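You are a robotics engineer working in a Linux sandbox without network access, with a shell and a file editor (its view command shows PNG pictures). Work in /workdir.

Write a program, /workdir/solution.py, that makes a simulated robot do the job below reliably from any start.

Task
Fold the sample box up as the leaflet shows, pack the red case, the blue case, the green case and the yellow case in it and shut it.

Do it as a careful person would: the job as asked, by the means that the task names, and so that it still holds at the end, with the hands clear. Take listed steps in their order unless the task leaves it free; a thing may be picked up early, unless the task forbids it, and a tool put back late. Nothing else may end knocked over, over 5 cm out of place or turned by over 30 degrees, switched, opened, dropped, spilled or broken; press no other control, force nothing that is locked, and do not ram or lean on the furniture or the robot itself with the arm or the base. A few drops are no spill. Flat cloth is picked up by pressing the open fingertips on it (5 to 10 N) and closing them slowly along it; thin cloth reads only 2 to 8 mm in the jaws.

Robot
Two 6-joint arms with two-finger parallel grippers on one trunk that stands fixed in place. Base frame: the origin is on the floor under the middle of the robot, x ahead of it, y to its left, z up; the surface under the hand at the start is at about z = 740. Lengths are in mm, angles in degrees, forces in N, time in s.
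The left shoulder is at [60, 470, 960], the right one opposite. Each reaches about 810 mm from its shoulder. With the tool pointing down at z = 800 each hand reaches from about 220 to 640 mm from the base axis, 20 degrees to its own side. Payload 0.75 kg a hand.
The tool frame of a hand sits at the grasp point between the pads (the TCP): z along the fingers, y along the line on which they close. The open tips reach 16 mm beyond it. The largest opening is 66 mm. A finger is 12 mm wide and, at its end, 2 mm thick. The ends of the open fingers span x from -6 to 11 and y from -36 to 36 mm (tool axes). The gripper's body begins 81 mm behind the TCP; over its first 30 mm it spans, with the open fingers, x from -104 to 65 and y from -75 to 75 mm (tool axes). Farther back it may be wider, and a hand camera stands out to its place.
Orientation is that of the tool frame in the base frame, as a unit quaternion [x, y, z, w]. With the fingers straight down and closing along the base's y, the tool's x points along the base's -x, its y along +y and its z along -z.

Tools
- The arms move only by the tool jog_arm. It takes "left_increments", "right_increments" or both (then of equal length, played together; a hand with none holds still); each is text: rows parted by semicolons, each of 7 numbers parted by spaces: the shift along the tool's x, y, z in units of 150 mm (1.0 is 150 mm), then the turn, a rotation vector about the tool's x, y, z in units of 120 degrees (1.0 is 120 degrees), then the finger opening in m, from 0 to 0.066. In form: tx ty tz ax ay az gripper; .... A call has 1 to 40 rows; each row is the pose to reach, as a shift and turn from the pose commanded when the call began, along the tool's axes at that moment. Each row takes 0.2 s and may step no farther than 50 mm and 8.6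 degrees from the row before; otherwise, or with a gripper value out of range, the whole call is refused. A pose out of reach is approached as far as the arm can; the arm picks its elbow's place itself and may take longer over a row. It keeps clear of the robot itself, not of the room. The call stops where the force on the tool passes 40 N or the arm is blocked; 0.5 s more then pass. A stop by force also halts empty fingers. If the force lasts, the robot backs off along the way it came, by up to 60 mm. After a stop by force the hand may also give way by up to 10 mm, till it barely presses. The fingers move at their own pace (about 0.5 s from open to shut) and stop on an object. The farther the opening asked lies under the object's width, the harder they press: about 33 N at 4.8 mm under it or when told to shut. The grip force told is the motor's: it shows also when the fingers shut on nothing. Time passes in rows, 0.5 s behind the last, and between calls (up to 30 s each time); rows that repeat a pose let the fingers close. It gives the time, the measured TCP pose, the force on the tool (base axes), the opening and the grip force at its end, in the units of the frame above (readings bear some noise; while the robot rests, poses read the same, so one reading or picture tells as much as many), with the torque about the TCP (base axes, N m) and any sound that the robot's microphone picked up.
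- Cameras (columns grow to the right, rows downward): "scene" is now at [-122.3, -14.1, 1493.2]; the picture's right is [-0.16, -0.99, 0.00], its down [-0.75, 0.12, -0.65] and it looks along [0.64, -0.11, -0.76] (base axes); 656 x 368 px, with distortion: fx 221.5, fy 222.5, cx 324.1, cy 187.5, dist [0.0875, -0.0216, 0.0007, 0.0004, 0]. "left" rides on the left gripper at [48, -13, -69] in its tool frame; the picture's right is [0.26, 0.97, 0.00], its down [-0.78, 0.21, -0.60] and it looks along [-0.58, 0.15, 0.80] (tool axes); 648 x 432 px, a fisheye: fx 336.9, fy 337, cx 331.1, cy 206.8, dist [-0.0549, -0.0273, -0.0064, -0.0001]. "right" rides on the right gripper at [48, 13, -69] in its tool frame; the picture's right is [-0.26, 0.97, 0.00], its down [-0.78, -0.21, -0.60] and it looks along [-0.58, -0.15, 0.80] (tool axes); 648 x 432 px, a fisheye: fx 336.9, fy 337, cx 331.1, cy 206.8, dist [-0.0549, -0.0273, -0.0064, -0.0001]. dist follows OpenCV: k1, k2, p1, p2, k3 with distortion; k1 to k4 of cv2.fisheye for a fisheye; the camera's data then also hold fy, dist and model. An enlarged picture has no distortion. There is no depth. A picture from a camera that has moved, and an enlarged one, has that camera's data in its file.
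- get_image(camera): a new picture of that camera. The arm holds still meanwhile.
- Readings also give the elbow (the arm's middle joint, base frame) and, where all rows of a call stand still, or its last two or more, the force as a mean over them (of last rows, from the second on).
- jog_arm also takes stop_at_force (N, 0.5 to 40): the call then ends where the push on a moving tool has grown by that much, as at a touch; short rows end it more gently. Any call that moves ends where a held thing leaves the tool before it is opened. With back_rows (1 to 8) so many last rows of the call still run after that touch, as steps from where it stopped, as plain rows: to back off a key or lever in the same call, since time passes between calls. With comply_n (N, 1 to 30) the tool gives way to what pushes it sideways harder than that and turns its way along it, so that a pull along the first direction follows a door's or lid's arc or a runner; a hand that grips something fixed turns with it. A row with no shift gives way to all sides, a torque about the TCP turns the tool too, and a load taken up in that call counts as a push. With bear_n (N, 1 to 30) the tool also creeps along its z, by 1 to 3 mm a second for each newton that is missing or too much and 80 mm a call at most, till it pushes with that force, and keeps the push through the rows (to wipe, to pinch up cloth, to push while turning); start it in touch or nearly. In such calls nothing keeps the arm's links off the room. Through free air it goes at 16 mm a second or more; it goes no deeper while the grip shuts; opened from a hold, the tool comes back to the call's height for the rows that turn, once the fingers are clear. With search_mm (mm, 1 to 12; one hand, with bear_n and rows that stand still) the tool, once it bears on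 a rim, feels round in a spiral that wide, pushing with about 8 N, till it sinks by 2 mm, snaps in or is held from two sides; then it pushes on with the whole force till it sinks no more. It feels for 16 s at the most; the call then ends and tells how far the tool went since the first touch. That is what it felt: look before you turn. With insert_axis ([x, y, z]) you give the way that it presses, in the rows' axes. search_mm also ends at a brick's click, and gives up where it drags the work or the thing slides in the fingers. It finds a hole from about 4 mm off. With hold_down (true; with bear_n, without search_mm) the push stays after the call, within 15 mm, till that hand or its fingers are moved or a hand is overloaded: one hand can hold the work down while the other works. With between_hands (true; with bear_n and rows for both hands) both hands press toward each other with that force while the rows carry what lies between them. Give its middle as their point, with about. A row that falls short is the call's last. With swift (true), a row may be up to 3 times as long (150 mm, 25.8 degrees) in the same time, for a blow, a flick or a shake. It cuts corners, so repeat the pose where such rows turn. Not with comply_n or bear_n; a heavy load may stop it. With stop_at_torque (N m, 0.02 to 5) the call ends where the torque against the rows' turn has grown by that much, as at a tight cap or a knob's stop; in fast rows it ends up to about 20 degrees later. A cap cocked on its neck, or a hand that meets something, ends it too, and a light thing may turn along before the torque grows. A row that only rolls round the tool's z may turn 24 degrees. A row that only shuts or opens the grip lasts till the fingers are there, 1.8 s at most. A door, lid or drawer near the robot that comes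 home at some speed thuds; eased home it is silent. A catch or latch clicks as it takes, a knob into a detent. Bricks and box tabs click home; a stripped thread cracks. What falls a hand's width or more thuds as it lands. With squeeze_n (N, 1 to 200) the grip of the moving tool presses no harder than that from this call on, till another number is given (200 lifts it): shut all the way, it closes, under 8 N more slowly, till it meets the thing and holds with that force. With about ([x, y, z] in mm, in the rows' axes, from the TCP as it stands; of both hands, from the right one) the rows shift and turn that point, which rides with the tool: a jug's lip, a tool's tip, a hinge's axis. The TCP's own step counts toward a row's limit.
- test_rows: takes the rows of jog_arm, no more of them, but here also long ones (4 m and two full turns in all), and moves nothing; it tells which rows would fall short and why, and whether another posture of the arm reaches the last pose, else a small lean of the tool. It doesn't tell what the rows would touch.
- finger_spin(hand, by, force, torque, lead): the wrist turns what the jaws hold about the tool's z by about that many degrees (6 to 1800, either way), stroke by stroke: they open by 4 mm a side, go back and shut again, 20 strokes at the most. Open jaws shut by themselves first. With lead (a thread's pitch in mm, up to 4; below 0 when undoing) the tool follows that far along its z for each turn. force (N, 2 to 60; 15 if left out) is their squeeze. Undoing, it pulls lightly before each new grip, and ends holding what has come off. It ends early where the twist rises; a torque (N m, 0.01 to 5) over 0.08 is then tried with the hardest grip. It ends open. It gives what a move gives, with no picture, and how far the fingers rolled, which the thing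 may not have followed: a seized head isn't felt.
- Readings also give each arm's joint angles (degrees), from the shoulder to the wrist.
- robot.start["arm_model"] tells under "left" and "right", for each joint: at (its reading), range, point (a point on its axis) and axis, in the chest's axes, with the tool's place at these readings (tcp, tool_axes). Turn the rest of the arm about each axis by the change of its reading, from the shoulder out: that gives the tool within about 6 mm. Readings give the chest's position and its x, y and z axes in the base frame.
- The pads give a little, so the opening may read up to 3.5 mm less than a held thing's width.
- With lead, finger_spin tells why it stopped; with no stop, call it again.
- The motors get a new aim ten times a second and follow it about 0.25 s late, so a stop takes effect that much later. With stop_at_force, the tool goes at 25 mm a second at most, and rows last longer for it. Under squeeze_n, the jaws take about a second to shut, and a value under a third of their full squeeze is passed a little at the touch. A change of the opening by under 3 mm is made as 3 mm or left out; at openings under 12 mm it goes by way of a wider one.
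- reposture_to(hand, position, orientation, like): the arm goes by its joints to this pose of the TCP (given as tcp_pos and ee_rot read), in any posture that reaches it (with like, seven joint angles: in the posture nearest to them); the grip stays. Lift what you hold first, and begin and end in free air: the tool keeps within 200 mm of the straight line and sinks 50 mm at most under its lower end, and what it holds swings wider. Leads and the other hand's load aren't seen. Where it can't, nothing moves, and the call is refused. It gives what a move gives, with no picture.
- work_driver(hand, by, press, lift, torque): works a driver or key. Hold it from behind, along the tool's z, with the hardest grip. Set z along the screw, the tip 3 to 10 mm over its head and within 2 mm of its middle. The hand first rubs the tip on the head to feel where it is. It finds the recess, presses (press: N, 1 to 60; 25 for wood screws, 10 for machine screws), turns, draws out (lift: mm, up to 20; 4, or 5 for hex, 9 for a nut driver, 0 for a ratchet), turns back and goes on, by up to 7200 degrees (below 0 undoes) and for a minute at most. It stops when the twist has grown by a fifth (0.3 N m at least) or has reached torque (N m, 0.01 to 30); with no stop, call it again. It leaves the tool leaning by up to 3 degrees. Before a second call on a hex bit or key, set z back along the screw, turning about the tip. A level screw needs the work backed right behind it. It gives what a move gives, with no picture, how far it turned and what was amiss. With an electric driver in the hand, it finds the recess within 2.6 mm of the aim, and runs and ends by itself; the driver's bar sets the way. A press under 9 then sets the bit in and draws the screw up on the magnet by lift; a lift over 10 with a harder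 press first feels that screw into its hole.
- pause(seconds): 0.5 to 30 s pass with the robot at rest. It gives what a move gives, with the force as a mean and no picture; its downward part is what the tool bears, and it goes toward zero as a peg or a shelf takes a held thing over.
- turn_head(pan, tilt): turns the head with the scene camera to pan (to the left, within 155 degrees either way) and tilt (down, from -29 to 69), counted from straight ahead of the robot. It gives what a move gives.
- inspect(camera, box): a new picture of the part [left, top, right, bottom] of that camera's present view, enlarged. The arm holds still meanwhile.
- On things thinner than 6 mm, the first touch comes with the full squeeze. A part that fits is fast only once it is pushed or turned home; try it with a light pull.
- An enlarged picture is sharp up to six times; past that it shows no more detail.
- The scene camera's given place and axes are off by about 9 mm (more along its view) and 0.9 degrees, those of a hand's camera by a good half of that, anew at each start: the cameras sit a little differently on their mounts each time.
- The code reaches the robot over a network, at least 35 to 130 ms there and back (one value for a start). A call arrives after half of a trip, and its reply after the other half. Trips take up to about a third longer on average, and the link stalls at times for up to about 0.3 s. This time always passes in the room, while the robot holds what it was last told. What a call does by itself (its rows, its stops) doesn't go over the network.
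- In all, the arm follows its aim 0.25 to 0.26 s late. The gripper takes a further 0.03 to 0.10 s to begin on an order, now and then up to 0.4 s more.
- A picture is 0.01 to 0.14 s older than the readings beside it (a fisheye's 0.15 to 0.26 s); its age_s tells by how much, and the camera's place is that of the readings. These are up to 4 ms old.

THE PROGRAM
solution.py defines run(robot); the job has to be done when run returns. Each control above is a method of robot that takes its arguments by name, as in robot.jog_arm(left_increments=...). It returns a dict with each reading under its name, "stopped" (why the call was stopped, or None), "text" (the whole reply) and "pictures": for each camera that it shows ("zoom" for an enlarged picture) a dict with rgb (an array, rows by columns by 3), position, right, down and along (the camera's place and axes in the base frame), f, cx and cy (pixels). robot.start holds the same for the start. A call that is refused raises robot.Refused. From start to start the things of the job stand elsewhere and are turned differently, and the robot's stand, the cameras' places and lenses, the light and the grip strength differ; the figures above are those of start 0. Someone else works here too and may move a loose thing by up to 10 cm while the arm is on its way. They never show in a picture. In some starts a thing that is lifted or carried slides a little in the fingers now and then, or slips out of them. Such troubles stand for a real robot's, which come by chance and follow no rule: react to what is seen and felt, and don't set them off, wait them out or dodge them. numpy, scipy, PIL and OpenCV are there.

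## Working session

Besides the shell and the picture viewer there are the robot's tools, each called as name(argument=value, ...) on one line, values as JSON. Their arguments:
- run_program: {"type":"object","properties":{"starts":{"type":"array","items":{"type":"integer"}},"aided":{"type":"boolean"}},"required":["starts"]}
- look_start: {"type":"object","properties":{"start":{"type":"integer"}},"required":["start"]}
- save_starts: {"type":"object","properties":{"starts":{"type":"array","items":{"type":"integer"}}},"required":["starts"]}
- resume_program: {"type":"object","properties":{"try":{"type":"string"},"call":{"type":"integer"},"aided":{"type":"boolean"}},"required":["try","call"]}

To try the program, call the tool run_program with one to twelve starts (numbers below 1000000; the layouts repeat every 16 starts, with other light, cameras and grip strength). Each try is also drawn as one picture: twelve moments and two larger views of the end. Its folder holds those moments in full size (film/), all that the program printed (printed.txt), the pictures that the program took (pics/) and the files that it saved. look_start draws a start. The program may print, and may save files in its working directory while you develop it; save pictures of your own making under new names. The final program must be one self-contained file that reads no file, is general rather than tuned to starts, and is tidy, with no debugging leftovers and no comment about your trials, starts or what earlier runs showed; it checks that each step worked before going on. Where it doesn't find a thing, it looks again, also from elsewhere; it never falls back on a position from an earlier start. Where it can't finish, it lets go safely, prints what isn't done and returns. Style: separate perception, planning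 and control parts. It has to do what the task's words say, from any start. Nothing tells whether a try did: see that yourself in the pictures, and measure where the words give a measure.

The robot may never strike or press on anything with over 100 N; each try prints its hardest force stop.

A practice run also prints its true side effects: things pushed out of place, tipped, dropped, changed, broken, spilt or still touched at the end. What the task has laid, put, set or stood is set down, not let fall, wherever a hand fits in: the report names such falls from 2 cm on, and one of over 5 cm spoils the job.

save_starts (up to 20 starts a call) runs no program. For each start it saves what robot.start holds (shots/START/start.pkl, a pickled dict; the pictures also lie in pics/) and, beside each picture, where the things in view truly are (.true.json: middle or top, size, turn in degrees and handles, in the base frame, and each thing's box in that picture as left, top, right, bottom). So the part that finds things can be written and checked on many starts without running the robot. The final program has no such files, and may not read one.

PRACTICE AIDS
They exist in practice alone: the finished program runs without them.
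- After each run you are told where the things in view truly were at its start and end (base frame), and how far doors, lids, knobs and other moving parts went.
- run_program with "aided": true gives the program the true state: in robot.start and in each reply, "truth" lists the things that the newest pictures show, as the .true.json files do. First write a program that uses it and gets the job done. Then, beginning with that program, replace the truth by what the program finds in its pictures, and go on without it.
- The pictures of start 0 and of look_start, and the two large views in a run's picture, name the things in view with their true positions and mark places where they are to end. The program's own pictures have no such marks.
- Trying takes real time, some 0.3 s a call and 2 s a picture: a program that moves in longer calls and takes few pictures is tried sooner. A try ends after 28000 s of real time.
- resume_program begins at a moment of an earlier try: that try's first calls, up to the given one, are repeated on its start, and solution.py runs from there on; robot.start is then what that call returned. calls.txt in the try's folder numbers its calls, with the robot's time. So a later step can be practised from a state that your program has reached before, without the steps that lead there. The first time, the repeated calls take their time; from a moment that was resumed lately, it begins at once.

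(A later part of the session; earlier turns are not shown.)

```bash
cd /workdir; d=$(ls -d runs/*/ | tail -1); cat ${d}out.txt | sed 's/front:89.*be+:80//' | cut -c1-200; cp ${d}sheet.png s.png
```

```text
left right left
   r press tip [ -1.6 -32.6   2.3] off [-1.6 -2.6 -0.5] F [-0.9 -1.9 21.6] w 0.0 {'back': 0.0, 'lid': -0.0, 'flap': None} [375.0, -7.0, 741.0]
   l pinch tip [-4.7  1.2 17.5] off [-0.5  1.2 -2. ] F [-2.3  0.1  0.8] w 1.8 {'back': None, 'lid': 0.1, 'flap': 100.7} [375.0, -6.0, 741.0]
   l lift tip [-13.7   0.9  58.2] off [-0.9  0.9 -1. ] F [-1.8 -2.3 -1.1] w 1.8 {'back': None, 'lid': 4.6, 'flap': 100.1} [375.0, -6.0, 741.0]
   l leave tip [-27.7  -0.5  91.6] off [-0.3 -0.5  0.6] F [-0.7 -0.3 -1.3] w 29.8 {'back': None, 'lid': -1.2, 'flap': 100.0} [375.0, -6.0, 741.0]
sync  76 158 [380.3  -2.6 -13.8] ([375.0, -6.0, 741.0], -14.0, 0)  wing+:102 side-:90 fe-:90 be-:81 wing-:97
   l fold tip [ -0.5  77.1 165.3] off [-0.5  0.4 -2. ] F [-2.2  1.1  0. ] w 0.0 {'back': 2.4, 'lid': -0.7, 'flap': None} [375.0, -6.0, 741.0]
   l back tip [  0.2 231.6 162. ] off [ 0.2  0.6 -0.4] F [ 0.4  0.9 -0.8] w 0.0 {'back': 2.4, 'lid': -0.7, 'flap': 102.2} [376.0, -6.0, 741.0]
   r leave tip [  0.6 -28.4  19.6] off [0.6 1.6 1.8] F [-0.7 -1.3 -1.3] w 0.0 {'back': 2.4, 'lid': -0.7, 'flap': 102.2} [375.0, -6.0, 741.0]
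sync  89 248 [378.7  -4.1 -13.8] ([375.0, -6.0, 741.0], -14.0, 0)  wing+:102 side-:90 fe-:90 be-:81 wing-:97
CHECKPOINT raised call 657
   r press tip [ 0.3 -2.2 44.9] off [ 2.8 -2.2 -1.6] F [ 4.  -1.1 19.7] w 0.0 {'back': None, 'lid': -0.7, 'flap': 102.2} [375.0, -6.0, 741.0]
   l fold tip [  0.3   0.1 164.3] off [ 0.2  0.1 -1.5] F [1.1 2.4 0.1] w 0.0 {'back': 2.5, 'lid': 12.8, 'flap': None} [375.0, -6.0, 741.0]
   l over tip [-88.9   3.3  81.1] off [-0.5  3.3 -5.1] F [2.6 1.6 0.7] w 0.0 {'back': 2.5, 'lid': 12.8, 'flap': None} [375.0, -6.0, 741.0]
CHECKPOINT over call 672
   l shut tip [-103.7    4.    40. ] off [ 1.6  4.  -7.2] F [1.1 2.  0.6] w 0.0 {'back': 2.5, 'lid': 12.8, 'flap': None} [375.0, -6.0, 741.0]
None
   l press tip [-100.2    8.2   30.6] off [  5.1   8.2 -16.6] F [-1.3 -0.7  0.2] w 0.0 {'back': 2.5, 'lid': 12.8, 'flap': None} [375.0, -6.0, 741.0]
None
CHECKPOINT press call 678
   l leave tip [-95.   -0.3  88.3] off [ 0.3 -0.3  1.1] F [-2.3 -2.4 -1. ] w 0.0 {'back': 2.5, 'lid': 12.9, 'flap': None} [376.0, -5.0, 741.0]
   r leave tip [-4.  -0.4 63.3] off [-1.5 -0.4  1.8] F [ 0.3  0.2 -1.4] w 0.0 {'back': 2.5, 'lid': 13.2, 'flap': 101.9} [375.0, -6.0, 741.0]
sync  55 199 [380.   -4.9 -13.8] ([375.0, -6.0, 741.0], -14.0, 0)  wing+:102 side-:90 fe-:90 be-:81 wing-:97
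CHECKPOINT end call 690
```

```bash
cd /workdir; ls; wc -l src/*.py dev/*.py; ls runs | tail -5; cat solution.py
```

```text
dev
geo0.py
geo1.py
m1.png
m2.png
pics
rect.png
runs
s.png
shots
solution.py
src
start0
true_poses.npy
   93 src/armmodel.py
   94 src/boxmodel.py
  218 src/control.py
  108 src/geom.py
  330 src/plan.py
  117 src/skills.py
  327 src/vision.py
   93 src/work.py
   24 dev/a1.py
   21 dev/a2.py
   11 dev/a3.py
   21 dev/a4.py
   56 dev/a5.py
   15 dev/base.py
   25 dev/e1.py
   21 dev/e2.py
   41 dev/e3.py
   35 dev/e4.py
   63 dev/flat.py
   89 dev/harness.py
   29 dev/kin.py
   20 dev/p1.py
   19 dev/s1.py
   14 dev/t1.py
   17 dev/v1.py
   23 dev/v2.py
 1924 total
053_start10
054_start10
055_start10
056_start10
057_start10
import sys; sys.path.insert(0,'/workdir/dev')
from harness import *
@guarded
def run(robot):
    c=dev(restore(robot,'055_start10/cp_flap.pkl')); m=c.motion
    watch('back','lid','flap')
    S=list(lid_strokes(12))
    for s in S: s.runs={k:s.runs[k] for k in ('hover','fold','back')}
    S=[Stroke(s.hand,cost=s.cost,**s.runs) for s in S]
    w,h=c.arrange(Task(S,hold_strokes([(0,-30),(0,-10)],[{**c.estimate.angles,'back':92}])))
    t=Task(lift_strokes(102),[h]); l,_=c.arrange(t)
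    print(w.hand,h.hand,l.hand)
    c.hold(h); c.approach(l); c.aim(l); c.do(l,'pinch',squeeze_n=200); c.do(l,'lift','leave'); c.observe(); shot(c,'lifted')
    c.approach(w); c.aim(w); c.do(w,'fold'); shot(c,'up'); m.take(c.robot.pause(seconds=5)); c.do(w,'back')
    c.do(h,'leave'); c.park(h.hand); c.observe()
    checkpoint(c,'raised')
    w,h=c.arrange(Task(lid_strokes(c.estimate.angles['back']),wall_strokes()))
    c.hold(h); m.travel(w.hand,c.estimate.box@w.first.tool,0,TABLE_Z+190); c.aim(w); c.do(w,'fold'); shot(c,'up')
    c.do(w,'over'); shot(c,'over'); checkpoint(c,'over')
    c.do(w,'shut'); shot(c,'shut'); print(m.reply.get('heard')); c.do(w,'press');  print(m.reply.get('heard')); shot(c,'press'); checkpoint(c,'press')
    m.take(c.robot.pause(seconds=8)); c.do(w,'leave'); c.park(w.hand); c.do(h,'leave'); c.park(); c.observe(); shot(c,'end')
```

```bash
cd /workdir; cat src/geom.py src/armmodel.py src/boxmodel.py
```

```text
import functools
import itertools
import re

import cv2
import numpy as np
from scipy.ndimage import map_coordinates
from scipy.spatial import cKDTree
from scipy.spatial.transform import Rotation

# ======================================================================================
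# Geometry (mm, degrees; a pose is a 4 x 4 matrix)
# ======================================================================================

TABLE_Z = 740.0
UP = np.array([0.0, 0.0, 1.0])


class Failed(Exception):
    """A step of the job could not be done."""


def vec(*values):
    return np.array(values, float)


def unit(v):
    v = np.asarray(v, float)
    return v / (np.linalg.norm(v, axis=-1, keepdims=True) + 1e-12)


def sin(deg):
    return np.sin(np.radians(deg))


def cos(deg):
    return np.cos(np.radians(deg))


def heading(v):
    return float(np.degrees(np.arctan2(v[1], v[0])))


def wrap(deg, period=360.0):
    return (deg + period / 2) % period - period / 2


def pose(p=(0.0, 0.0, 0.0), R=None):
    T = np.eye(4)
    T[:3, 3] = p
    if R is not None:
        T[:3, :3] = R
    return T


def inverse(T):
    return pose(-T[:3, :3].T @ T[:3, 3], T[:3, :3].T)


def apply(T, points):
    return np.asarray(points, float) @ T[:3, :3].T + T[:3, 3]


def turn(rotation_vector):
    return cv2.Rodrigues(np.radians(np.asarray(rotation_vector, float)))[0]


def turn_of(R):
    return np.degrees(Rotation.from_matrix(R[:3, :3]).as_rotvec())


def rx(deg):
    c, s = cos(deg), sin(deg)
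    return np.array([[1, 0, 0], [0, c, -s], [0, s, c]])


def ry(deg):
    c, s = cos(deg), sin(deg)
    return np.array([[c, 0, s], [0, 1, 0], [-s, 0, c]])


def rz(deg):
    c, s = cos(deg), sin(deg)
    return np.array([[c, -s, 0], [s, c, 0], [0, 0, 1]])


def nudge(x):
    """The pose of a shift x[:3] and a rotation vector x[3:]."""
    return pose(x[:3], turn(x[3:6]))


def nudge_of(T):
    return np.r_[T[:3, 3], turn_of(T)]


def on_table(x, y, yaw):
    return pose((x, y, TABLE_Z), rz(yaw))


def blend(A, B, f):
    return pose(A[:3, 3] + f * (B[:3, 3] - A[:3, 3]),
                A[:3, :3] @ turn(f * turn_of(A[:3, :3].T @ B[:3, :3])))


def gap_between(A, B):
    """Distance and angle between two poses."""
    D = inverse(A) @ B
    return np.linalg.norm(D[:3, 3]), np.linalg.norm(turn_of(D))
from geom import *

# ======================================================================================
# Model of the arms
# ======================================================================================

SIDE = {"left": 1, "right": -1}
UPPER_ARM, FOREARM, WRIST_TO_TCP = np.hypot(60.0, 300.0), 300.0, 199.8
WRIST_TO_TOOL = np.array([[0.0, 0, 1], [0, 1, 0], [-1, 0, 0]])
JOINT_AXIS = (2, 1, 1, 0, 1, 0)
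JOINT_LOW = vec(-170, -100, 12, -150, 8, -170)
JOINT_HIGH = vec(170, 67, 170, 150, 122, 170)
LINK_MASSES = ((1, (20, 0, 210), 0.79), (2, (110, 0, 0), 0.32), (3, (50, 0, 0), 0.41),
               (4, (45, 0, 0), 0.12), (5, (5, 0, 0), 0.62))
JOINT_GIVE = vec(0.55, 0.175, 0.22, 0.5, 0.5, 2.0)       # degrees per N m

# The fingertip is a chisel: its edge runs along the tool's x, its middle is at TIP.
TIP = vec(3.55, 0.0, 16.0)
TIP_HALF_WIDTH = 5.15
WIDE_OPEN = 66.0


def shoulder(hand):
    return vec(60.0, 470.0 * SIDE[hand], 960.0)


def joint_frames(hand, q):
    frames = [pose(shoulder(hand), rz(q[0]))]
    for shift, R in (((0, 0, 0), ry(q[1])), ((60, 0, 300), ry(q[2] - 90)), ((200, 0, 0), rx(q[3])),
                     ((100, 0, 0), ry(q[4])), ((105, 0, 0), rx(q[5])),
                     ((WRIST_TO_TCP - 105, 0, 0), WRIST_TO_TOOL)):
        frames.append(frames[-1] @ pose(shift, R))
    return frames


def tool_at(hand, q):
    return joint_frames(hand, q)[-1]


def joints_for(hand, T):
    """Joint angles for a tool pose (or a stack of them), elbow up and wrist bent down."""
    x, y, z = T[..., :3, 0], T[..., :3, 1], T[..., :3, 2]
    w = T[..., :3, 3] - WRIST_TO_TCP * z - shoulder(hand)
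    d = np.linalg.norm(w, axis=-1)
    a, b = UPPER_ARM, FOREARM
    at_shoulder = np.arccos(np.clip((a * a + d * d - b * b) / (2 * a * d), -1, 1))
    at_wrist = np.arccos(np.clip((b * b + d * d - a * a) / (2 * b * d), -1, 1))
    rise, q1 = np.arcsin(w[..., 2] / d), np.arctan2(w[..., 1], w[..., 0])
    q2, pitch = np.arctan2(60.0, -300.0) - np.pi / 2 - rise - at_shoulder, at_wrist - rise
    c1, s1, cp, sp = np.cos(q1), np.sin(q1), np.cos(pitch), np.sin(pitch)

    def along_forearm(v):
        return (c1 * v[..., 0] + s1 * v[..., 1]) * cp - sp * v[..., 2]

    side, up = c1 * z[..., 1] - s1 * z[..., 0], (c1 * z[..., 0] + s1 * z[..., 1]) * sp + cp * z[..., 2]
    return np.degrees(np.stack([q1, q2, pitch + np.pi / 2 - q2, np.arctan2(side, -up),
                                np.arccos(np.clip(along_forearm(z), -1, 1)),
                                np.arctan2(along_forearm(y), -along_forearm(x))], -1))


def joint_margin(hand, T):
    """Degrees left to the nearest joint limit; negative where the pose is out of reach."""
    q = joints_for(hand, T)
    return np.minimum(q - JOINT_LOW, JOINT_HIGH - q).min(-1)


def joint_torques(frames, point, force, upto=5):
    """Torques (N m) that a force at a point has about the joints up to the given one."""
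    torques = np.zeros(6)
    for j in range(upto + 1):
        r, a = point - frames[j][:3, 3], frames[j][:3, JOINT_AXIS[j]]
        torques[j] = (a[0] * (r[1] * force[2] - r[2] * force[1]) + a[1] * (r[2] * force[0] - r[0] * force[2])
                      + a[2] * (r[0] * force[1] - r[1] * force[0])) / 1000
    return torques


def sag_and_friction(frames):
    """By how many degrees each joint hangs off its command, and the half width of its dead band."""
    g = sum(joint_torques(frames, apply(frames[k], at), (0, 0, -9.81 * m), k) for k, at, m in LINK_MASSES)
    sag = vec(0, 0.15, 0, 0, 0, 0) + vec(0, 0.135, 0.175, 0.5, 0.55, 0) * g
    band = vec(0.25, 0.15, 0.35, 0.18, 0.15, 0.3) + vec(0, 0.085, 0.025, 0, 0, 0) * np.abs(g)
    return sag, band


def true_tool(hand, read, errors):
    """Where the tool is, from its reading and the arm's errors (6 joint offsets, a shift of the base)."""
    q = joints_for(hand, read)
    return pose(errors[6:9]) @ tool_at(hand, q + errors[:6]) @ inverse(tool_at(hand, q)) @ read


def joints_to_read(hand, T, errors):
    """The joint readings at which the tool truly is at T."""
    return joints_for(hand, pose(-errors[6:9]) @ T) - errors[:6]
from armmodel import *

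# ======================================================================================
# Model of the box. Box frame: origin under the middle of the floor, u across the blank,
# v along it toward the lid, z up. "+" and "-" name the parts at positive and negative u.
# ======================================================================================

CARD = 2.8                      # thickness
SIDE_U, WALL_V, WALL_H = 91.5, 76.6, 45.1
EAR_V, WING_U = 73.3, 87.0
TOP_V, INNER_V, INNER_END_V = -121.6, -128.3, -170.4
LID_V, FLAP_V, FLAP_END_V = 121.6, 264.7, 300.7
SLOTS = [[(s * 33, -67.5), (s * 69, -67.5), (s * 69, -72), (s * 33, -72)] for s in (1, -1)]


def mirrored(half):
    return half + [(-u, v) for u, v in reversed(half)]


def make_panels():
    """name: (parent, a point of the hinge, its axis, outline), all as in the flat blank."""
    panels = {
        "floor": (None, (0, 0), (1, 0), mirrored([(SIDE_U, -WALL_V), (SIDE_U, WALL_V)])),
        "front": ("floor", (0, -WALL_V), (-1, 0), mirrored([(93, TOP_V), (93, -80), (SIDE_U, -WALL_V)])),
        "top": ("front", (0, TOP_V), (-1, 0), mirrored([(88.5, INNER_V), (88.5, TOP_V)])),
        "inner": ("top", (0, INNER_V), (-1, 0), mirrored(
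            [(33, INNER_END_V), (35, -173.4), (66, -173.4), (68, INNER_END_V), (86, INNER_END_V), (88.5, INNER_V)])),
        "back": ("floor", (0, WALL_V), (1, 0), mirrored([(92.5, WALL_V), (92.5, LID_V)])),
        "lid": ("back", (0, LID_V), (1, 0), mirrored([(88.5, LID_V), (88.5, FLAP_V)])),
        "flap": ("lid", (0, FLAP_V), (1, 0), mirrored([(83, FLAP_V), (71, FLAP_END_V)])),
    }
    for s, tag in ((1, "+"), (-1, "-")):
        def sided(points):
            return [(s * u, v) for u, v in points[::s]]
        panels["side" + tag] = ("floor", (s * SIDE_U, 0), (0, -s), sided(
            [(SIDE_U, -EAR_V), (136.6, -EAR_V), (136.6, EAR_V), (SIDE_U, EAR_V)]))
        panels["front ear" + tag] = ("side" + tag, (0, -EAR_V), (-1, 0), sided(
            [(95.3, -EAR_V), (95.3, -131), (125, -131), (134.5, -112), (134.5, -EAR_V)]))
        panels["back ear" + tag] = ("side" + tag, (0, EAR_V), (1, 0), sided(
            [(134.5, EAR_V), (134.5, 106), (125, 125), (95.3, 125), (95.3, EAR_V)]))
        panels["wing" + tag] = ("lid", (s * WING_U, 0), (0, -s), sided(
            [(88.5, 128), (96, 129.5), (103, 134), (110, 142), (118, 154), (124.5, 167), (124.5, 242), (88.5, 256.5)]))
    return {name: (parent, vec(*at, CARD / 2), vec(*axis, 0), np.array(outline, float))
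            for name, (parent, at, axis, outline) in panels.items()}


PANELS = make_panels()
HINGES = [name for name in PANELS if name != "floor"]


def panel_poses(angles):
    """For each panel, the pose that takes its points of the flat blank to their folded places."""
    poses = {"floor": np.eye(4)}
    for name in HINGES:
        parent, at, axis, _ = PANELS[name]
        R = turn(axis * angles.get(name, 0.0))
        poses[name] = poses[parent] @ pose(at - R @ at, R)
    return poses


def inside_polygon(outline, points):
    """Which of the points (.., 2) lie within the outline."""
    x, y = points[..., 0], points[..., 1]
    inside = np.zeros(x.shape, bool)
    for (ax, ay), (bx, by) in zip(outline, np.roll(outline, -1, 0)):
        if ay != by:
            inside ^= ((ay > y) != (by > y)) & (x < ax + (y - ay) * (bx - ax) / (by - ay))
    return inside


def make_rim(step=4.0):
    """Points along the cut edges: their panel's number, place, outward normal, and their edge's number."""
    rim = []
    edge = 0
    for number, (name, (_, _, _, outline)) in enumerate(PANELS.items()):
        for loop in [outline] + ([np.array(s, float) for s in SLOTS] if name == "floor" else []):
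            for a, b in zip(loop, np.roll(loop, -1, 0)):
                length = np.linalg.norm(b - a)
                if length < 6:
                    continue
                edge += 1
                t = (b - a) / length
                n = vec(t[1], -t[0])
                if inside_polygon(loop, (a + b) / 2 + 0.3 * n) == (loop is outline):
                    n = -n
                for d in np.linspace(2, length - 2, max(2, int(length / step))):
                    p = a + d * t
                    joined = loop is outline and any(inside_polygon(o[3], p + 1.8 * n) for o in PANELS.values())
                    rim.append((number, *p, *n, edge, joined))
    rim = np.array(rim)
    return rim[:, 0].astype(int), rim[:, 1:3], rim[:, 3:5], rim[:, 5].astype(int), rim[:, 6] > 0


RIM_PANEL, RIM_AT, RIM_NORMAL, RIM_EDGE, RIM_IS_CREASE = make_rim()
```

```bash
cd /workdir; cat src/plan.py
```

```text
from work import *

# ======================================================================================
# Planning: strokes of a hand in the box frame, and where the box has to lie for them
# ======================================================================================


def edge_points(solid, step=16.0):
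    """Points along the edges of a solid made by block()."""
    points = []
    for i in range(8):
        for j in (i | 1, i | 2, i | 4):
            if j != i:
                count = int(np.linalg.norm(solid[j] - solid[i]) / step) + 2
                points.append(np.linspace(solid[i], solid[j], count))
    return np.unique(np.vstack(points).round(3), axis=0)


BODY_POINTS = {h: np.vstack([edge_points(s) for s in hand_body_solids(h)]) for h in SIDE}


def finger_points(opening, sides=(1, -1), step=1.0):
    """Points along the long edges of the fingers."""
    z = np.arange(16, -81, -step)
    table = np.array([(at, *x, *y) for at, x, y in FINGER_SECTIONS])[::-1]
    x0, x1, y0, y1 = (np.interp(z, table[:, 0], table[:, k]) for k in range(1, 5))
    return np.vstack([np.c_[x, s * (opening / 2 + y), z] for s in sides for x in (x0, x1) for y in (y0, y1)])


def hand_points(hand, T, opening):
    return apply(T, np.vstack([BODY_POINTS[hand], finger_points(opening, step=12.0)]))


def box_clearance(points, angles):
    """Least distance of points (box frame) from the panels that don't lie on the table."""
    least = np.inf
    for name, T in panel_poses(angles).items():
        outline = PANELS[name][3]
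        if apply(T, np.c_[outline, np.zeros(len(outline))])[:, 2].max() > 6:
            p = apply(inverse(T), points)
            outside = np.maximum(np.r_[outline.min(0), 0] - p, p - np.r_[outline.max(0), CARD])
            least = min(least, np.linalg.norm(np.maximum(outside, 0), axis=1).min())
    return least


def crease_frame(hinge, along, angles=None):
    """In the box frame: origin on the crease, x across it to the flap lying flat, z to the inner face."""
    parent, at, axis, _ = PANELS[hinge]
    return panel_poses(angles or {})[parent] @ pose(at + np.abs(axis) * along,
                                                     np.stack([np.cross(UP, axis), -axis, UP], 1))


def crease_torque(hinge, angle):
    """N mm that it takes to fold a crease to this angle."""
    _, _, axis, outline = PANELS[hinge]
    return 1.1 * np.ptp(outline @ axis[:2]) * min(angle / 10, 1)


def rest_angle(folded):
    """Where a crease springs back to."""
    return 0.52 * (folded - 10) + 1.2


def jaws(point, finger, tilt, opening, flip, lean=0.0):
    """The tool in a crease frame, closing across the crease, with a fingertip (1: the outer one, -1: the
    inner one) at point (x, z). Tilt raises the outer one; lean turns the hand about the line between them."""
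    across = vec(cos(tilt), 0, sin(tilt))
    z = ry(-tilt) @ vec(0, sin(lean), -cos(lean))
    middle = vec(point[0], 0, point[1]) + ry(-tilt) @ vec(-finger * opening / 2, 0, TIP_HALF_WIDTH * abs(sin(lean)))
    return tip_at(middle, np.stack([np.cross(flip * across, z), flip * across, z], 1))


class Stroke:
    """What one hand does, as named runs of waypoints in the box frame; the first waypoint is in free air."""

    def __init__(self, hand, frame=np.eye(4), cost=0.0, **runs):
        self.hand, self.cost, self.frame = hand, cost, frame
        self.runs = {name: [way.seen_from(frame) for way in ways] for name, ways in runs.items()}
        ways = [way for run in self.runs.values() for way in run]
        self.first = ways[0]
        self.keys, opening = [(raised_to(ways[0].tool, 110), ways[0].grip)], None
        for way in ways:
            opening = opening if way.grip is None else way.grip
            mm, degrees = gap_between(self.keys[-1][0], way.tool)
            if mm > 25 or degrees > 12 or way is ways[-1] or way.force @ way.force > 50 and mm > 4:
                self.keys.append((way.tool, opening))

    def points(self):
        return np.vstack([hand_points(self.hand, T, opening) for T, opening in self.keys])

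    def tree(self):
        return cKDTree(self.points)

    def margin(self, boxes, room):
        """For each pose of the box: by how many mm, roughly, it may lie off before this stroke fails."""
        margin = np.min([3 * joint_margin(self.hand, boxes @ T) - 9 for T, _ in self.keys], 0)
        open_ = np.flatnonzero(margin > 0)
        if len(open_):
            low = self.points[self.points[:, 2] < PLATE_Z + 14 - TABLE_Z]
            margin[open_] = np.minimum(margin[open_], room.clearance(boxes[open_], low))
        return margin


class Room:
    def clearance(self, boxes, points):
        x = boxes[:, 0, :3] @ points.T + boxes[:, 0, 3:]
        return np.where(points[:, 2] > 15, x - PLATE_X - 12, 99).min(1)


def hands_apart(worker, holder):
    held = hand_points(holder.hand, holder.runs["press"][-1].tool, 0)
    return worker.tree.query(held, distance_upper_bound=60)[0].min()


def variants(alongs, leans=(0,)):
    return itertools.product(SIDE, alongs, leans, (1, -1))


def crack_strokes(hinge, width, alongs, tilt=36):
    """Pin the card beside a flat flap with one fingertip, nip the flap's edge with the other, and tilt."""
    inner, down = (width + 5 - 65, CARD / 2), (0, 0, -31)
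    for hand, along, lean, flip in variants(alongs):
        def at(t, opening):
            return jaws(inner, -1, t, opening, flip, lean)
        nip = width - inner[0] - 2
        yield Stroke(hand, crease_frame(hinge, along),
                     hover=[Way(raised(at(-3, 65), 9), 65)],
                     press=[Way(at(-3, 65), force=down, pace=4, rest=1)],
                     nip=[Way(at(-3, nip), nip - 20, down, pace=1, rest=3)],
                     tilt=[Way(at(-1.5, nip), force=down, pace=1, rest=1), Way(at(8, nip), force=down, pace=3),
                           Way(at(tilt, nip - 4), nip - 26, down, pace=6)],
                     leave=[Way(at(tilt - 10, 62), 66, (0, 0, -4), pace=8), Way(raised(at(0, 64), 14), pace=12)])


def lift_path(width, start, angle):
    """Where the tip of an upright finger is when its face, set beside the edge of a flap at the start
    angle, has pushed it to this angle."""
    grip = max(width * sin(start) - CARD / 2, 4.0)
    if angle <= 90:
        x, z = width * cos(angle) + CARD / 2 * sin(angle), width * sin(angle) - CARD / 2 * cos(angle)
        return vec(x - 0.088 * grip, z - grip)
    return (ry(-angle) @ (width - 12, 0, -CARD / 2))[::2]


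def sweep_strokes(hinge, width, alongs, start, end, press):
    """Fold a flap that stands a little off the table over, with the inner face of one finger."""
    for hand, along, lean, flip in variants(alongs, (0, 15, -15)):
        def at(angle, shift=(0, 0)):
            return jaws(lift_path(width, start, angle) + shift, 1, -3 if angle < 40 else 0, 66, flip, lean)

        def push(angle):
            return ry(-angle) @ (0, 0, crease_torque(hinge, angle) / (width - 12)) - (2 * (angle < 60), 0, 0)
        fold = [Way(at(a), force=push(a), pace=5) for a in np.linspace(start, end, 12)]
        yield Stroke(hand, crease_frame(hinge, along), cost=abs(lean),
                     hover=[Way(at(start, (8, 9)), 66)],
                     fold=[Way(at(start, (8, 1)), pace=5)] + fold,
                     press=[Way(at(end), force=ry(-end) @ (0, 0, press), pace=3, rest=3)],
                     leave=[Way(at(110), pace=8), Way(at(90, (14, 0)), pace=8), Way(at(90, (14, 25)))])


def ear_strokes(ear, end=139):
    """Take an ear of a standing side loosely between the fingertips, low down, and turn it in."""
    s = 1 if "+" in ear else -1
    radius = 47 if "front" in ear else 42
    frame = crease_frame(ear, s * (SIDE_U + 8), {"side" + ear[-1]: 90}) @ pose((0, 0, -0.5))
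    upward = frame[2, :3]
    for hand, lean, flip in itertools.product(SIDE, (0, 12, -12), (1, -1)):
        def at(angle, opening, back=0.0, up=0.0):
            z, y = ry(-angle) @ (-upward * cos(lean) + (sin(lean), 0, 0)), ry(-angle) @ (0, 0, flip)
            tip = ry(-angle) @ (radius, 0, opening / 2 - CARD / 2 - back) + up * upward
            return tip_at(tip, np.stack([np.cross(y, z), y, z], 1))
        fold = [Way(at(a, 6), force=ry(-a) @ (0, 0, crease_torque(ear, a) / radius), pace=10)
                for a in np.linspace(0, end, 11)[1:]]
        yield Stroke(hand, frame, cost=abs(lean),
                     hover=[Way(at(0, 40, 22, 46), 40)],
                     fold=[Way(at(0, 40, 20), pace=10), Way(at(0, 6, 1.6), 6, pace=5)] + fold,
                     leave=[Way(at(a, 6), pace=10) for a in np.linspace(end, 82, 5)[1:]]
                     + [Way(at(82, 16, 6), 16), Way(at(82, 16, 6, 55), pace=12)])


def on_inner_wall(front, top, inner, from_end):
    """In the front wall's crease frame: (x, z) of a point on the back of the inner wall at these angles."""
    def way(angle):
        return vec(cos(angle), sin(angle))
    return (WALL_H * way(front) + (TOP_V - INNER_V) * way(front + top) + CARD / 2 * way(front + top + inner - 90)
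            + (INNER_V - INNER_END_V - from_end) * way(front + top + inner))


def roll_strokes(start=16, tilt=50):
    """Scoop up the front wall with the upper finger and roll its inner wall over, while the lower finger
    backs it from outside; the jaws end shut on the foot of both."""
    ramp = vec(sin(tilt - 24), cos(tilt - 24))
    for hand, along, lean, flip in variants((0,), (0, 15, -15)):
        def upper(point, opening, push=0.0):
            return Way(jaws(point, -1, -tilt, opening, flip, lean), opening, (-push, 0, 0), pace=6)

        def both(top, inner, radius, slope, slack):
            point = on_inner_wall(90, top, inner, INNER_V - INNER_END_V - radius)
            opening = (CARD / 2 + slack - point[0]) / cos(slope)
            push = ry(-90 - top - inner) @ vec(0.3, 0, 1) * 290 / (radius + 8)
            return Way(jaws(point, -1, -slope, opening, flip, lean), opening, push, pace=3)
        end = on_inner_wall(0, 1, start, 0)
        scoop = [upper(on_inner_wall(*angles, 0) - grip * ramp, 0, 1.5) for angles, grip in
                 (((0, 1, start), end[1] - 1), ((6, 5, 22), 13), ((14, 10, 28), 15), ((30, 10, 30), 16))]
        rise = [upper(on_inner_wall(front, 10, 28, from_end), opening, 2.5)
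                for front, from_end, opening in ((45, 14, 0), (60, 20, 0), (74, 29, 10), (86, 35, 20))]
        roll = [both(*state) for state in ((10, 24, 8, 50, 4), (28, 25, 8.5, 48, 4), (45, 26, 9, 42, 3), (62, 27, 10, 35, 3),
                                           (78, 28, 11, 28, 3), (96, 30, 12, 20, 3), (97, 42, 20, 14, 3), (97, 52, 29, 8, 3),
                                           (97, 58, 36, 3, 3))]
        home = jaws((-8, 10), -1, 0, 9.5, flip, lean)
        yield Stroke(hand, crease_frame("front", along), cost=abs(lean),
                     hover=[upper((end[0] + 8, 11), 0)],
                     fold=[upper((end[0] + 8, 1.5), 0)] + scoop + rise, roll=roll,
                     shut=[Way(home, 0, pace=2, rest=3)],
                     leave=[Way(home, 40, rest=1), Way(raised(home, 50), pace=12)])


def lift_strokes(flap, angle=30):
    """Pinch the standing lid flap and raise the lid by it, so that the back wall stays off the table."""
    for hand, along, lean, flip in variants((0, -45, 45), (0, 15, -15)):
        def at(back, opening, up=0.0):
            frame = crease_frame("flap", along, {"back": back})
            point = (ry(-flap) @ (20 + up, 0, -opening / 2))[::2]
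            T = frame @ jaws(point, 1, flap - 90, opening, flip, lean)
            return inverse(crease_frame("flap", along)) @ T
        yield Stroke(hand, crease_frame("flap", along), cost=abs(lean) + abs(along) / 9,
                     hover=[Way(at(0, 36, 26), 36)],
                     pinch=[Way(at(0, 36), pace=10), Way(at(0, CARD), 0, rest=3)],
                     lift=[Way(at(a, CARD), pace=12) for a in (angle / 3, angle / 1.5, angle, angle / 1.5, angle * 0.42)],
                     leave=[Way(at(angle * 0.42, 30), 30, rest=1), Way(at(angle * 0.42, 30, 35))])


def lid_strokes(start):
    """With the shut fingers behind the lid, raise the back wall and carry the lid over and down."""
    reach = FLAP_V - WALL_V
    for hand, along, lean, flip in variants((0, -40, 40), (0, 15, -15)):
        def at(point, push=(0, 0, 0), pace=10):
            return Way(jaws(point, -1, -30, -3, flip, lean), 0, push, pace)

        def behind(lid, radius):
            return (ry(-90 - lid) @ (radius, 0, -CARD / 2))[::2] + (0, WALL_H)
        end = (ry(-start) @ (reach + CARD / 2, 0, 0))[::2]
        rise = [at((ry(-a) @ (reach + CARD / 2, 0, 0))[::2] - (1.5, 15), ry(-a) @ (0, 0, 1.2), 15)
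                for a in np.linspace(start, 80, 9)]
        yield Stroke(hand, crease_frame("back", along), cost=abs(lean),
                     hover=[at(end + (14, 12))],
                     fold=[at(end + (14, -15))] + rise + [at(behind(0, 120))],
                     back=[at((ry(-a) @ (reach + CARD / 2, 0, 0))[::2] - (1.5, 15), pace=15) for a in (75, 60, 46)]
                     + [at((ry(-46) @ (reach, 0, 0))[::2] + (25, 25))],
                     over=[at(behind(*state), ry(-90 - state[0]) @ (0, 0, 2.5)) for state in
                           ((8, 100), (18, 85), (30, 85), (42, 88), (54, 92), (66, 96))],
                     shut=[at(behind(78, 100), (0, 0, -3), 5), at(behind(90, 104), (0, 0, -4), 5)],
                     press=[at(behind(90, 104), (0, 0, -15), 3)],
                     leave=[at(behind(90, 104), pace=5), at(behind(90, 104) + (10, 40))])


def wall_strokes(force=22):
    """Press on the top of the front wall, leaning away from the lid."""
    for hand, along, lean, flip in variants((0, -55, 55), (0, 15, -15)):
        T = jaws((-2.5, WALL_H + CARD / 2), -1, -35, 0, flip, lean)
        stroke = Stroke(hand, crease_frame("front", along), cost=abs(lean) / 3, hover=[Way(raised(T, 9), 0)],
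                        press=[Way(T, force=(0, 0, -force), pace=4, rest=1)], leave=[Way(raised(T, 15), pace=5)])
        stroke.states = ()
        yield stroke


LEANS = [(0, 0)] + [(azimuth, lean) for lean in (15, 30) for azimuth in range(0, 360, 45)]


def hold_strokes(spots, states, force=22):
    """Press the card on the table with the shut fingers."""
    for hand, spot, (azimuth, lean), roll in itertools.product(SIDE, spots, LEANS, (0, 90, 180, 270)):
        R = leaning(azimuth, lean, roll)
        T = tip_at((*spot, CARD + TIP_HALF_WIDTH * abs(R[2, 0])), R)
        stroke = Stroke(hand, cost=lean / 3 + 3 * spots.index(spot), hover=[Way(raised(T, 9), 0)],
                        press=[Way(T, force=(0, 0, -force), pace=4, rest=1)], leave=[Way(raised(T, 15), pace=5)])
        stroke.states = states
        yield stroke


def clamp_strokes(force=22):
    """Pinch a side at its foot so that it stands upright, and press the box on the table."""
    for side in ("side+", "side-"):
        for hand, (along, away), flip in itertools.product(SIDE, ((45, 0), (34, 15), (18, 28)), (1, -1)):
            lean = -away if "+" in side else away

            def at(x, z, opening):
                return jaws((x, z), -1, 3, opening, flip, lean)
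            stroke = Stroke(hand, crease_frame(side, along), cost=abs(lean) / 3,
                            hover=[Way(at(-8, 52, 36), 36)],
                            reach=[Way(at(-8, 4, 36), pace=10)],
                            pinch=[Way(at(-CARD / 2, 4, CARD), 0, pace=4, rest=4)],
                            press=[Way(at(-CARD / 2, CARD / 2, CARD), force=(0, 0, -force), pace=4, rest=1)],
                            leave=[Way(at(-CARD / 2, 5, CARD), pace=4), Way(at(-8, 6, 20), 20, rest=1), Way(at(-8, 52, 20), pace=12)])
            stroke.states = ()
            yield stroke


class Task:
    """The ways in which one hand may do a piece of work, and in which the other may hold the box meanwhile."""

    def __init__(self, workers, holders=()):
        self.workers, self.holders = list(workers), list(holders)
        self.apart = {}

    def go_together(self, i, j):
        if (i, j) not in self.apart:
            worker, holder = self.workers[i], self.holders[j]
            if j not in self.apart:
                self.apart[j] = all(box_clearance(holder.points, angles) > 10 for angles in holder.states)
            self.apart[i, j] = worker.hand != holder.hand and self.apart[j] and hands_apart(worker, holder) > 23
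        return self.apart[i, j]

    def margins(self, boxes, room):
        return [np.array([s.margin(boxes, room) for s in strokes]) for strokes in (self.workers, self.holders)]

    def pick(self, margins, k, least):
        """The best worker and holder for the k-th pose, or None."""
        def ranked(strokes, margin):
            good = np.flatnonzero(margin[:, k] >= least)
            return sorted(good, key=lambda i: strokes[i].cost - min(margin[i, k], 25))
        for i in ranked(self.workers, margins[0]):
            if not self.holders:
                return self.workers[i], None
            for j in ranked(self.holders, margins[1]):
                if self.go_together(i, j):
                    return self.workers[i], self.holders[j]
        return None
```

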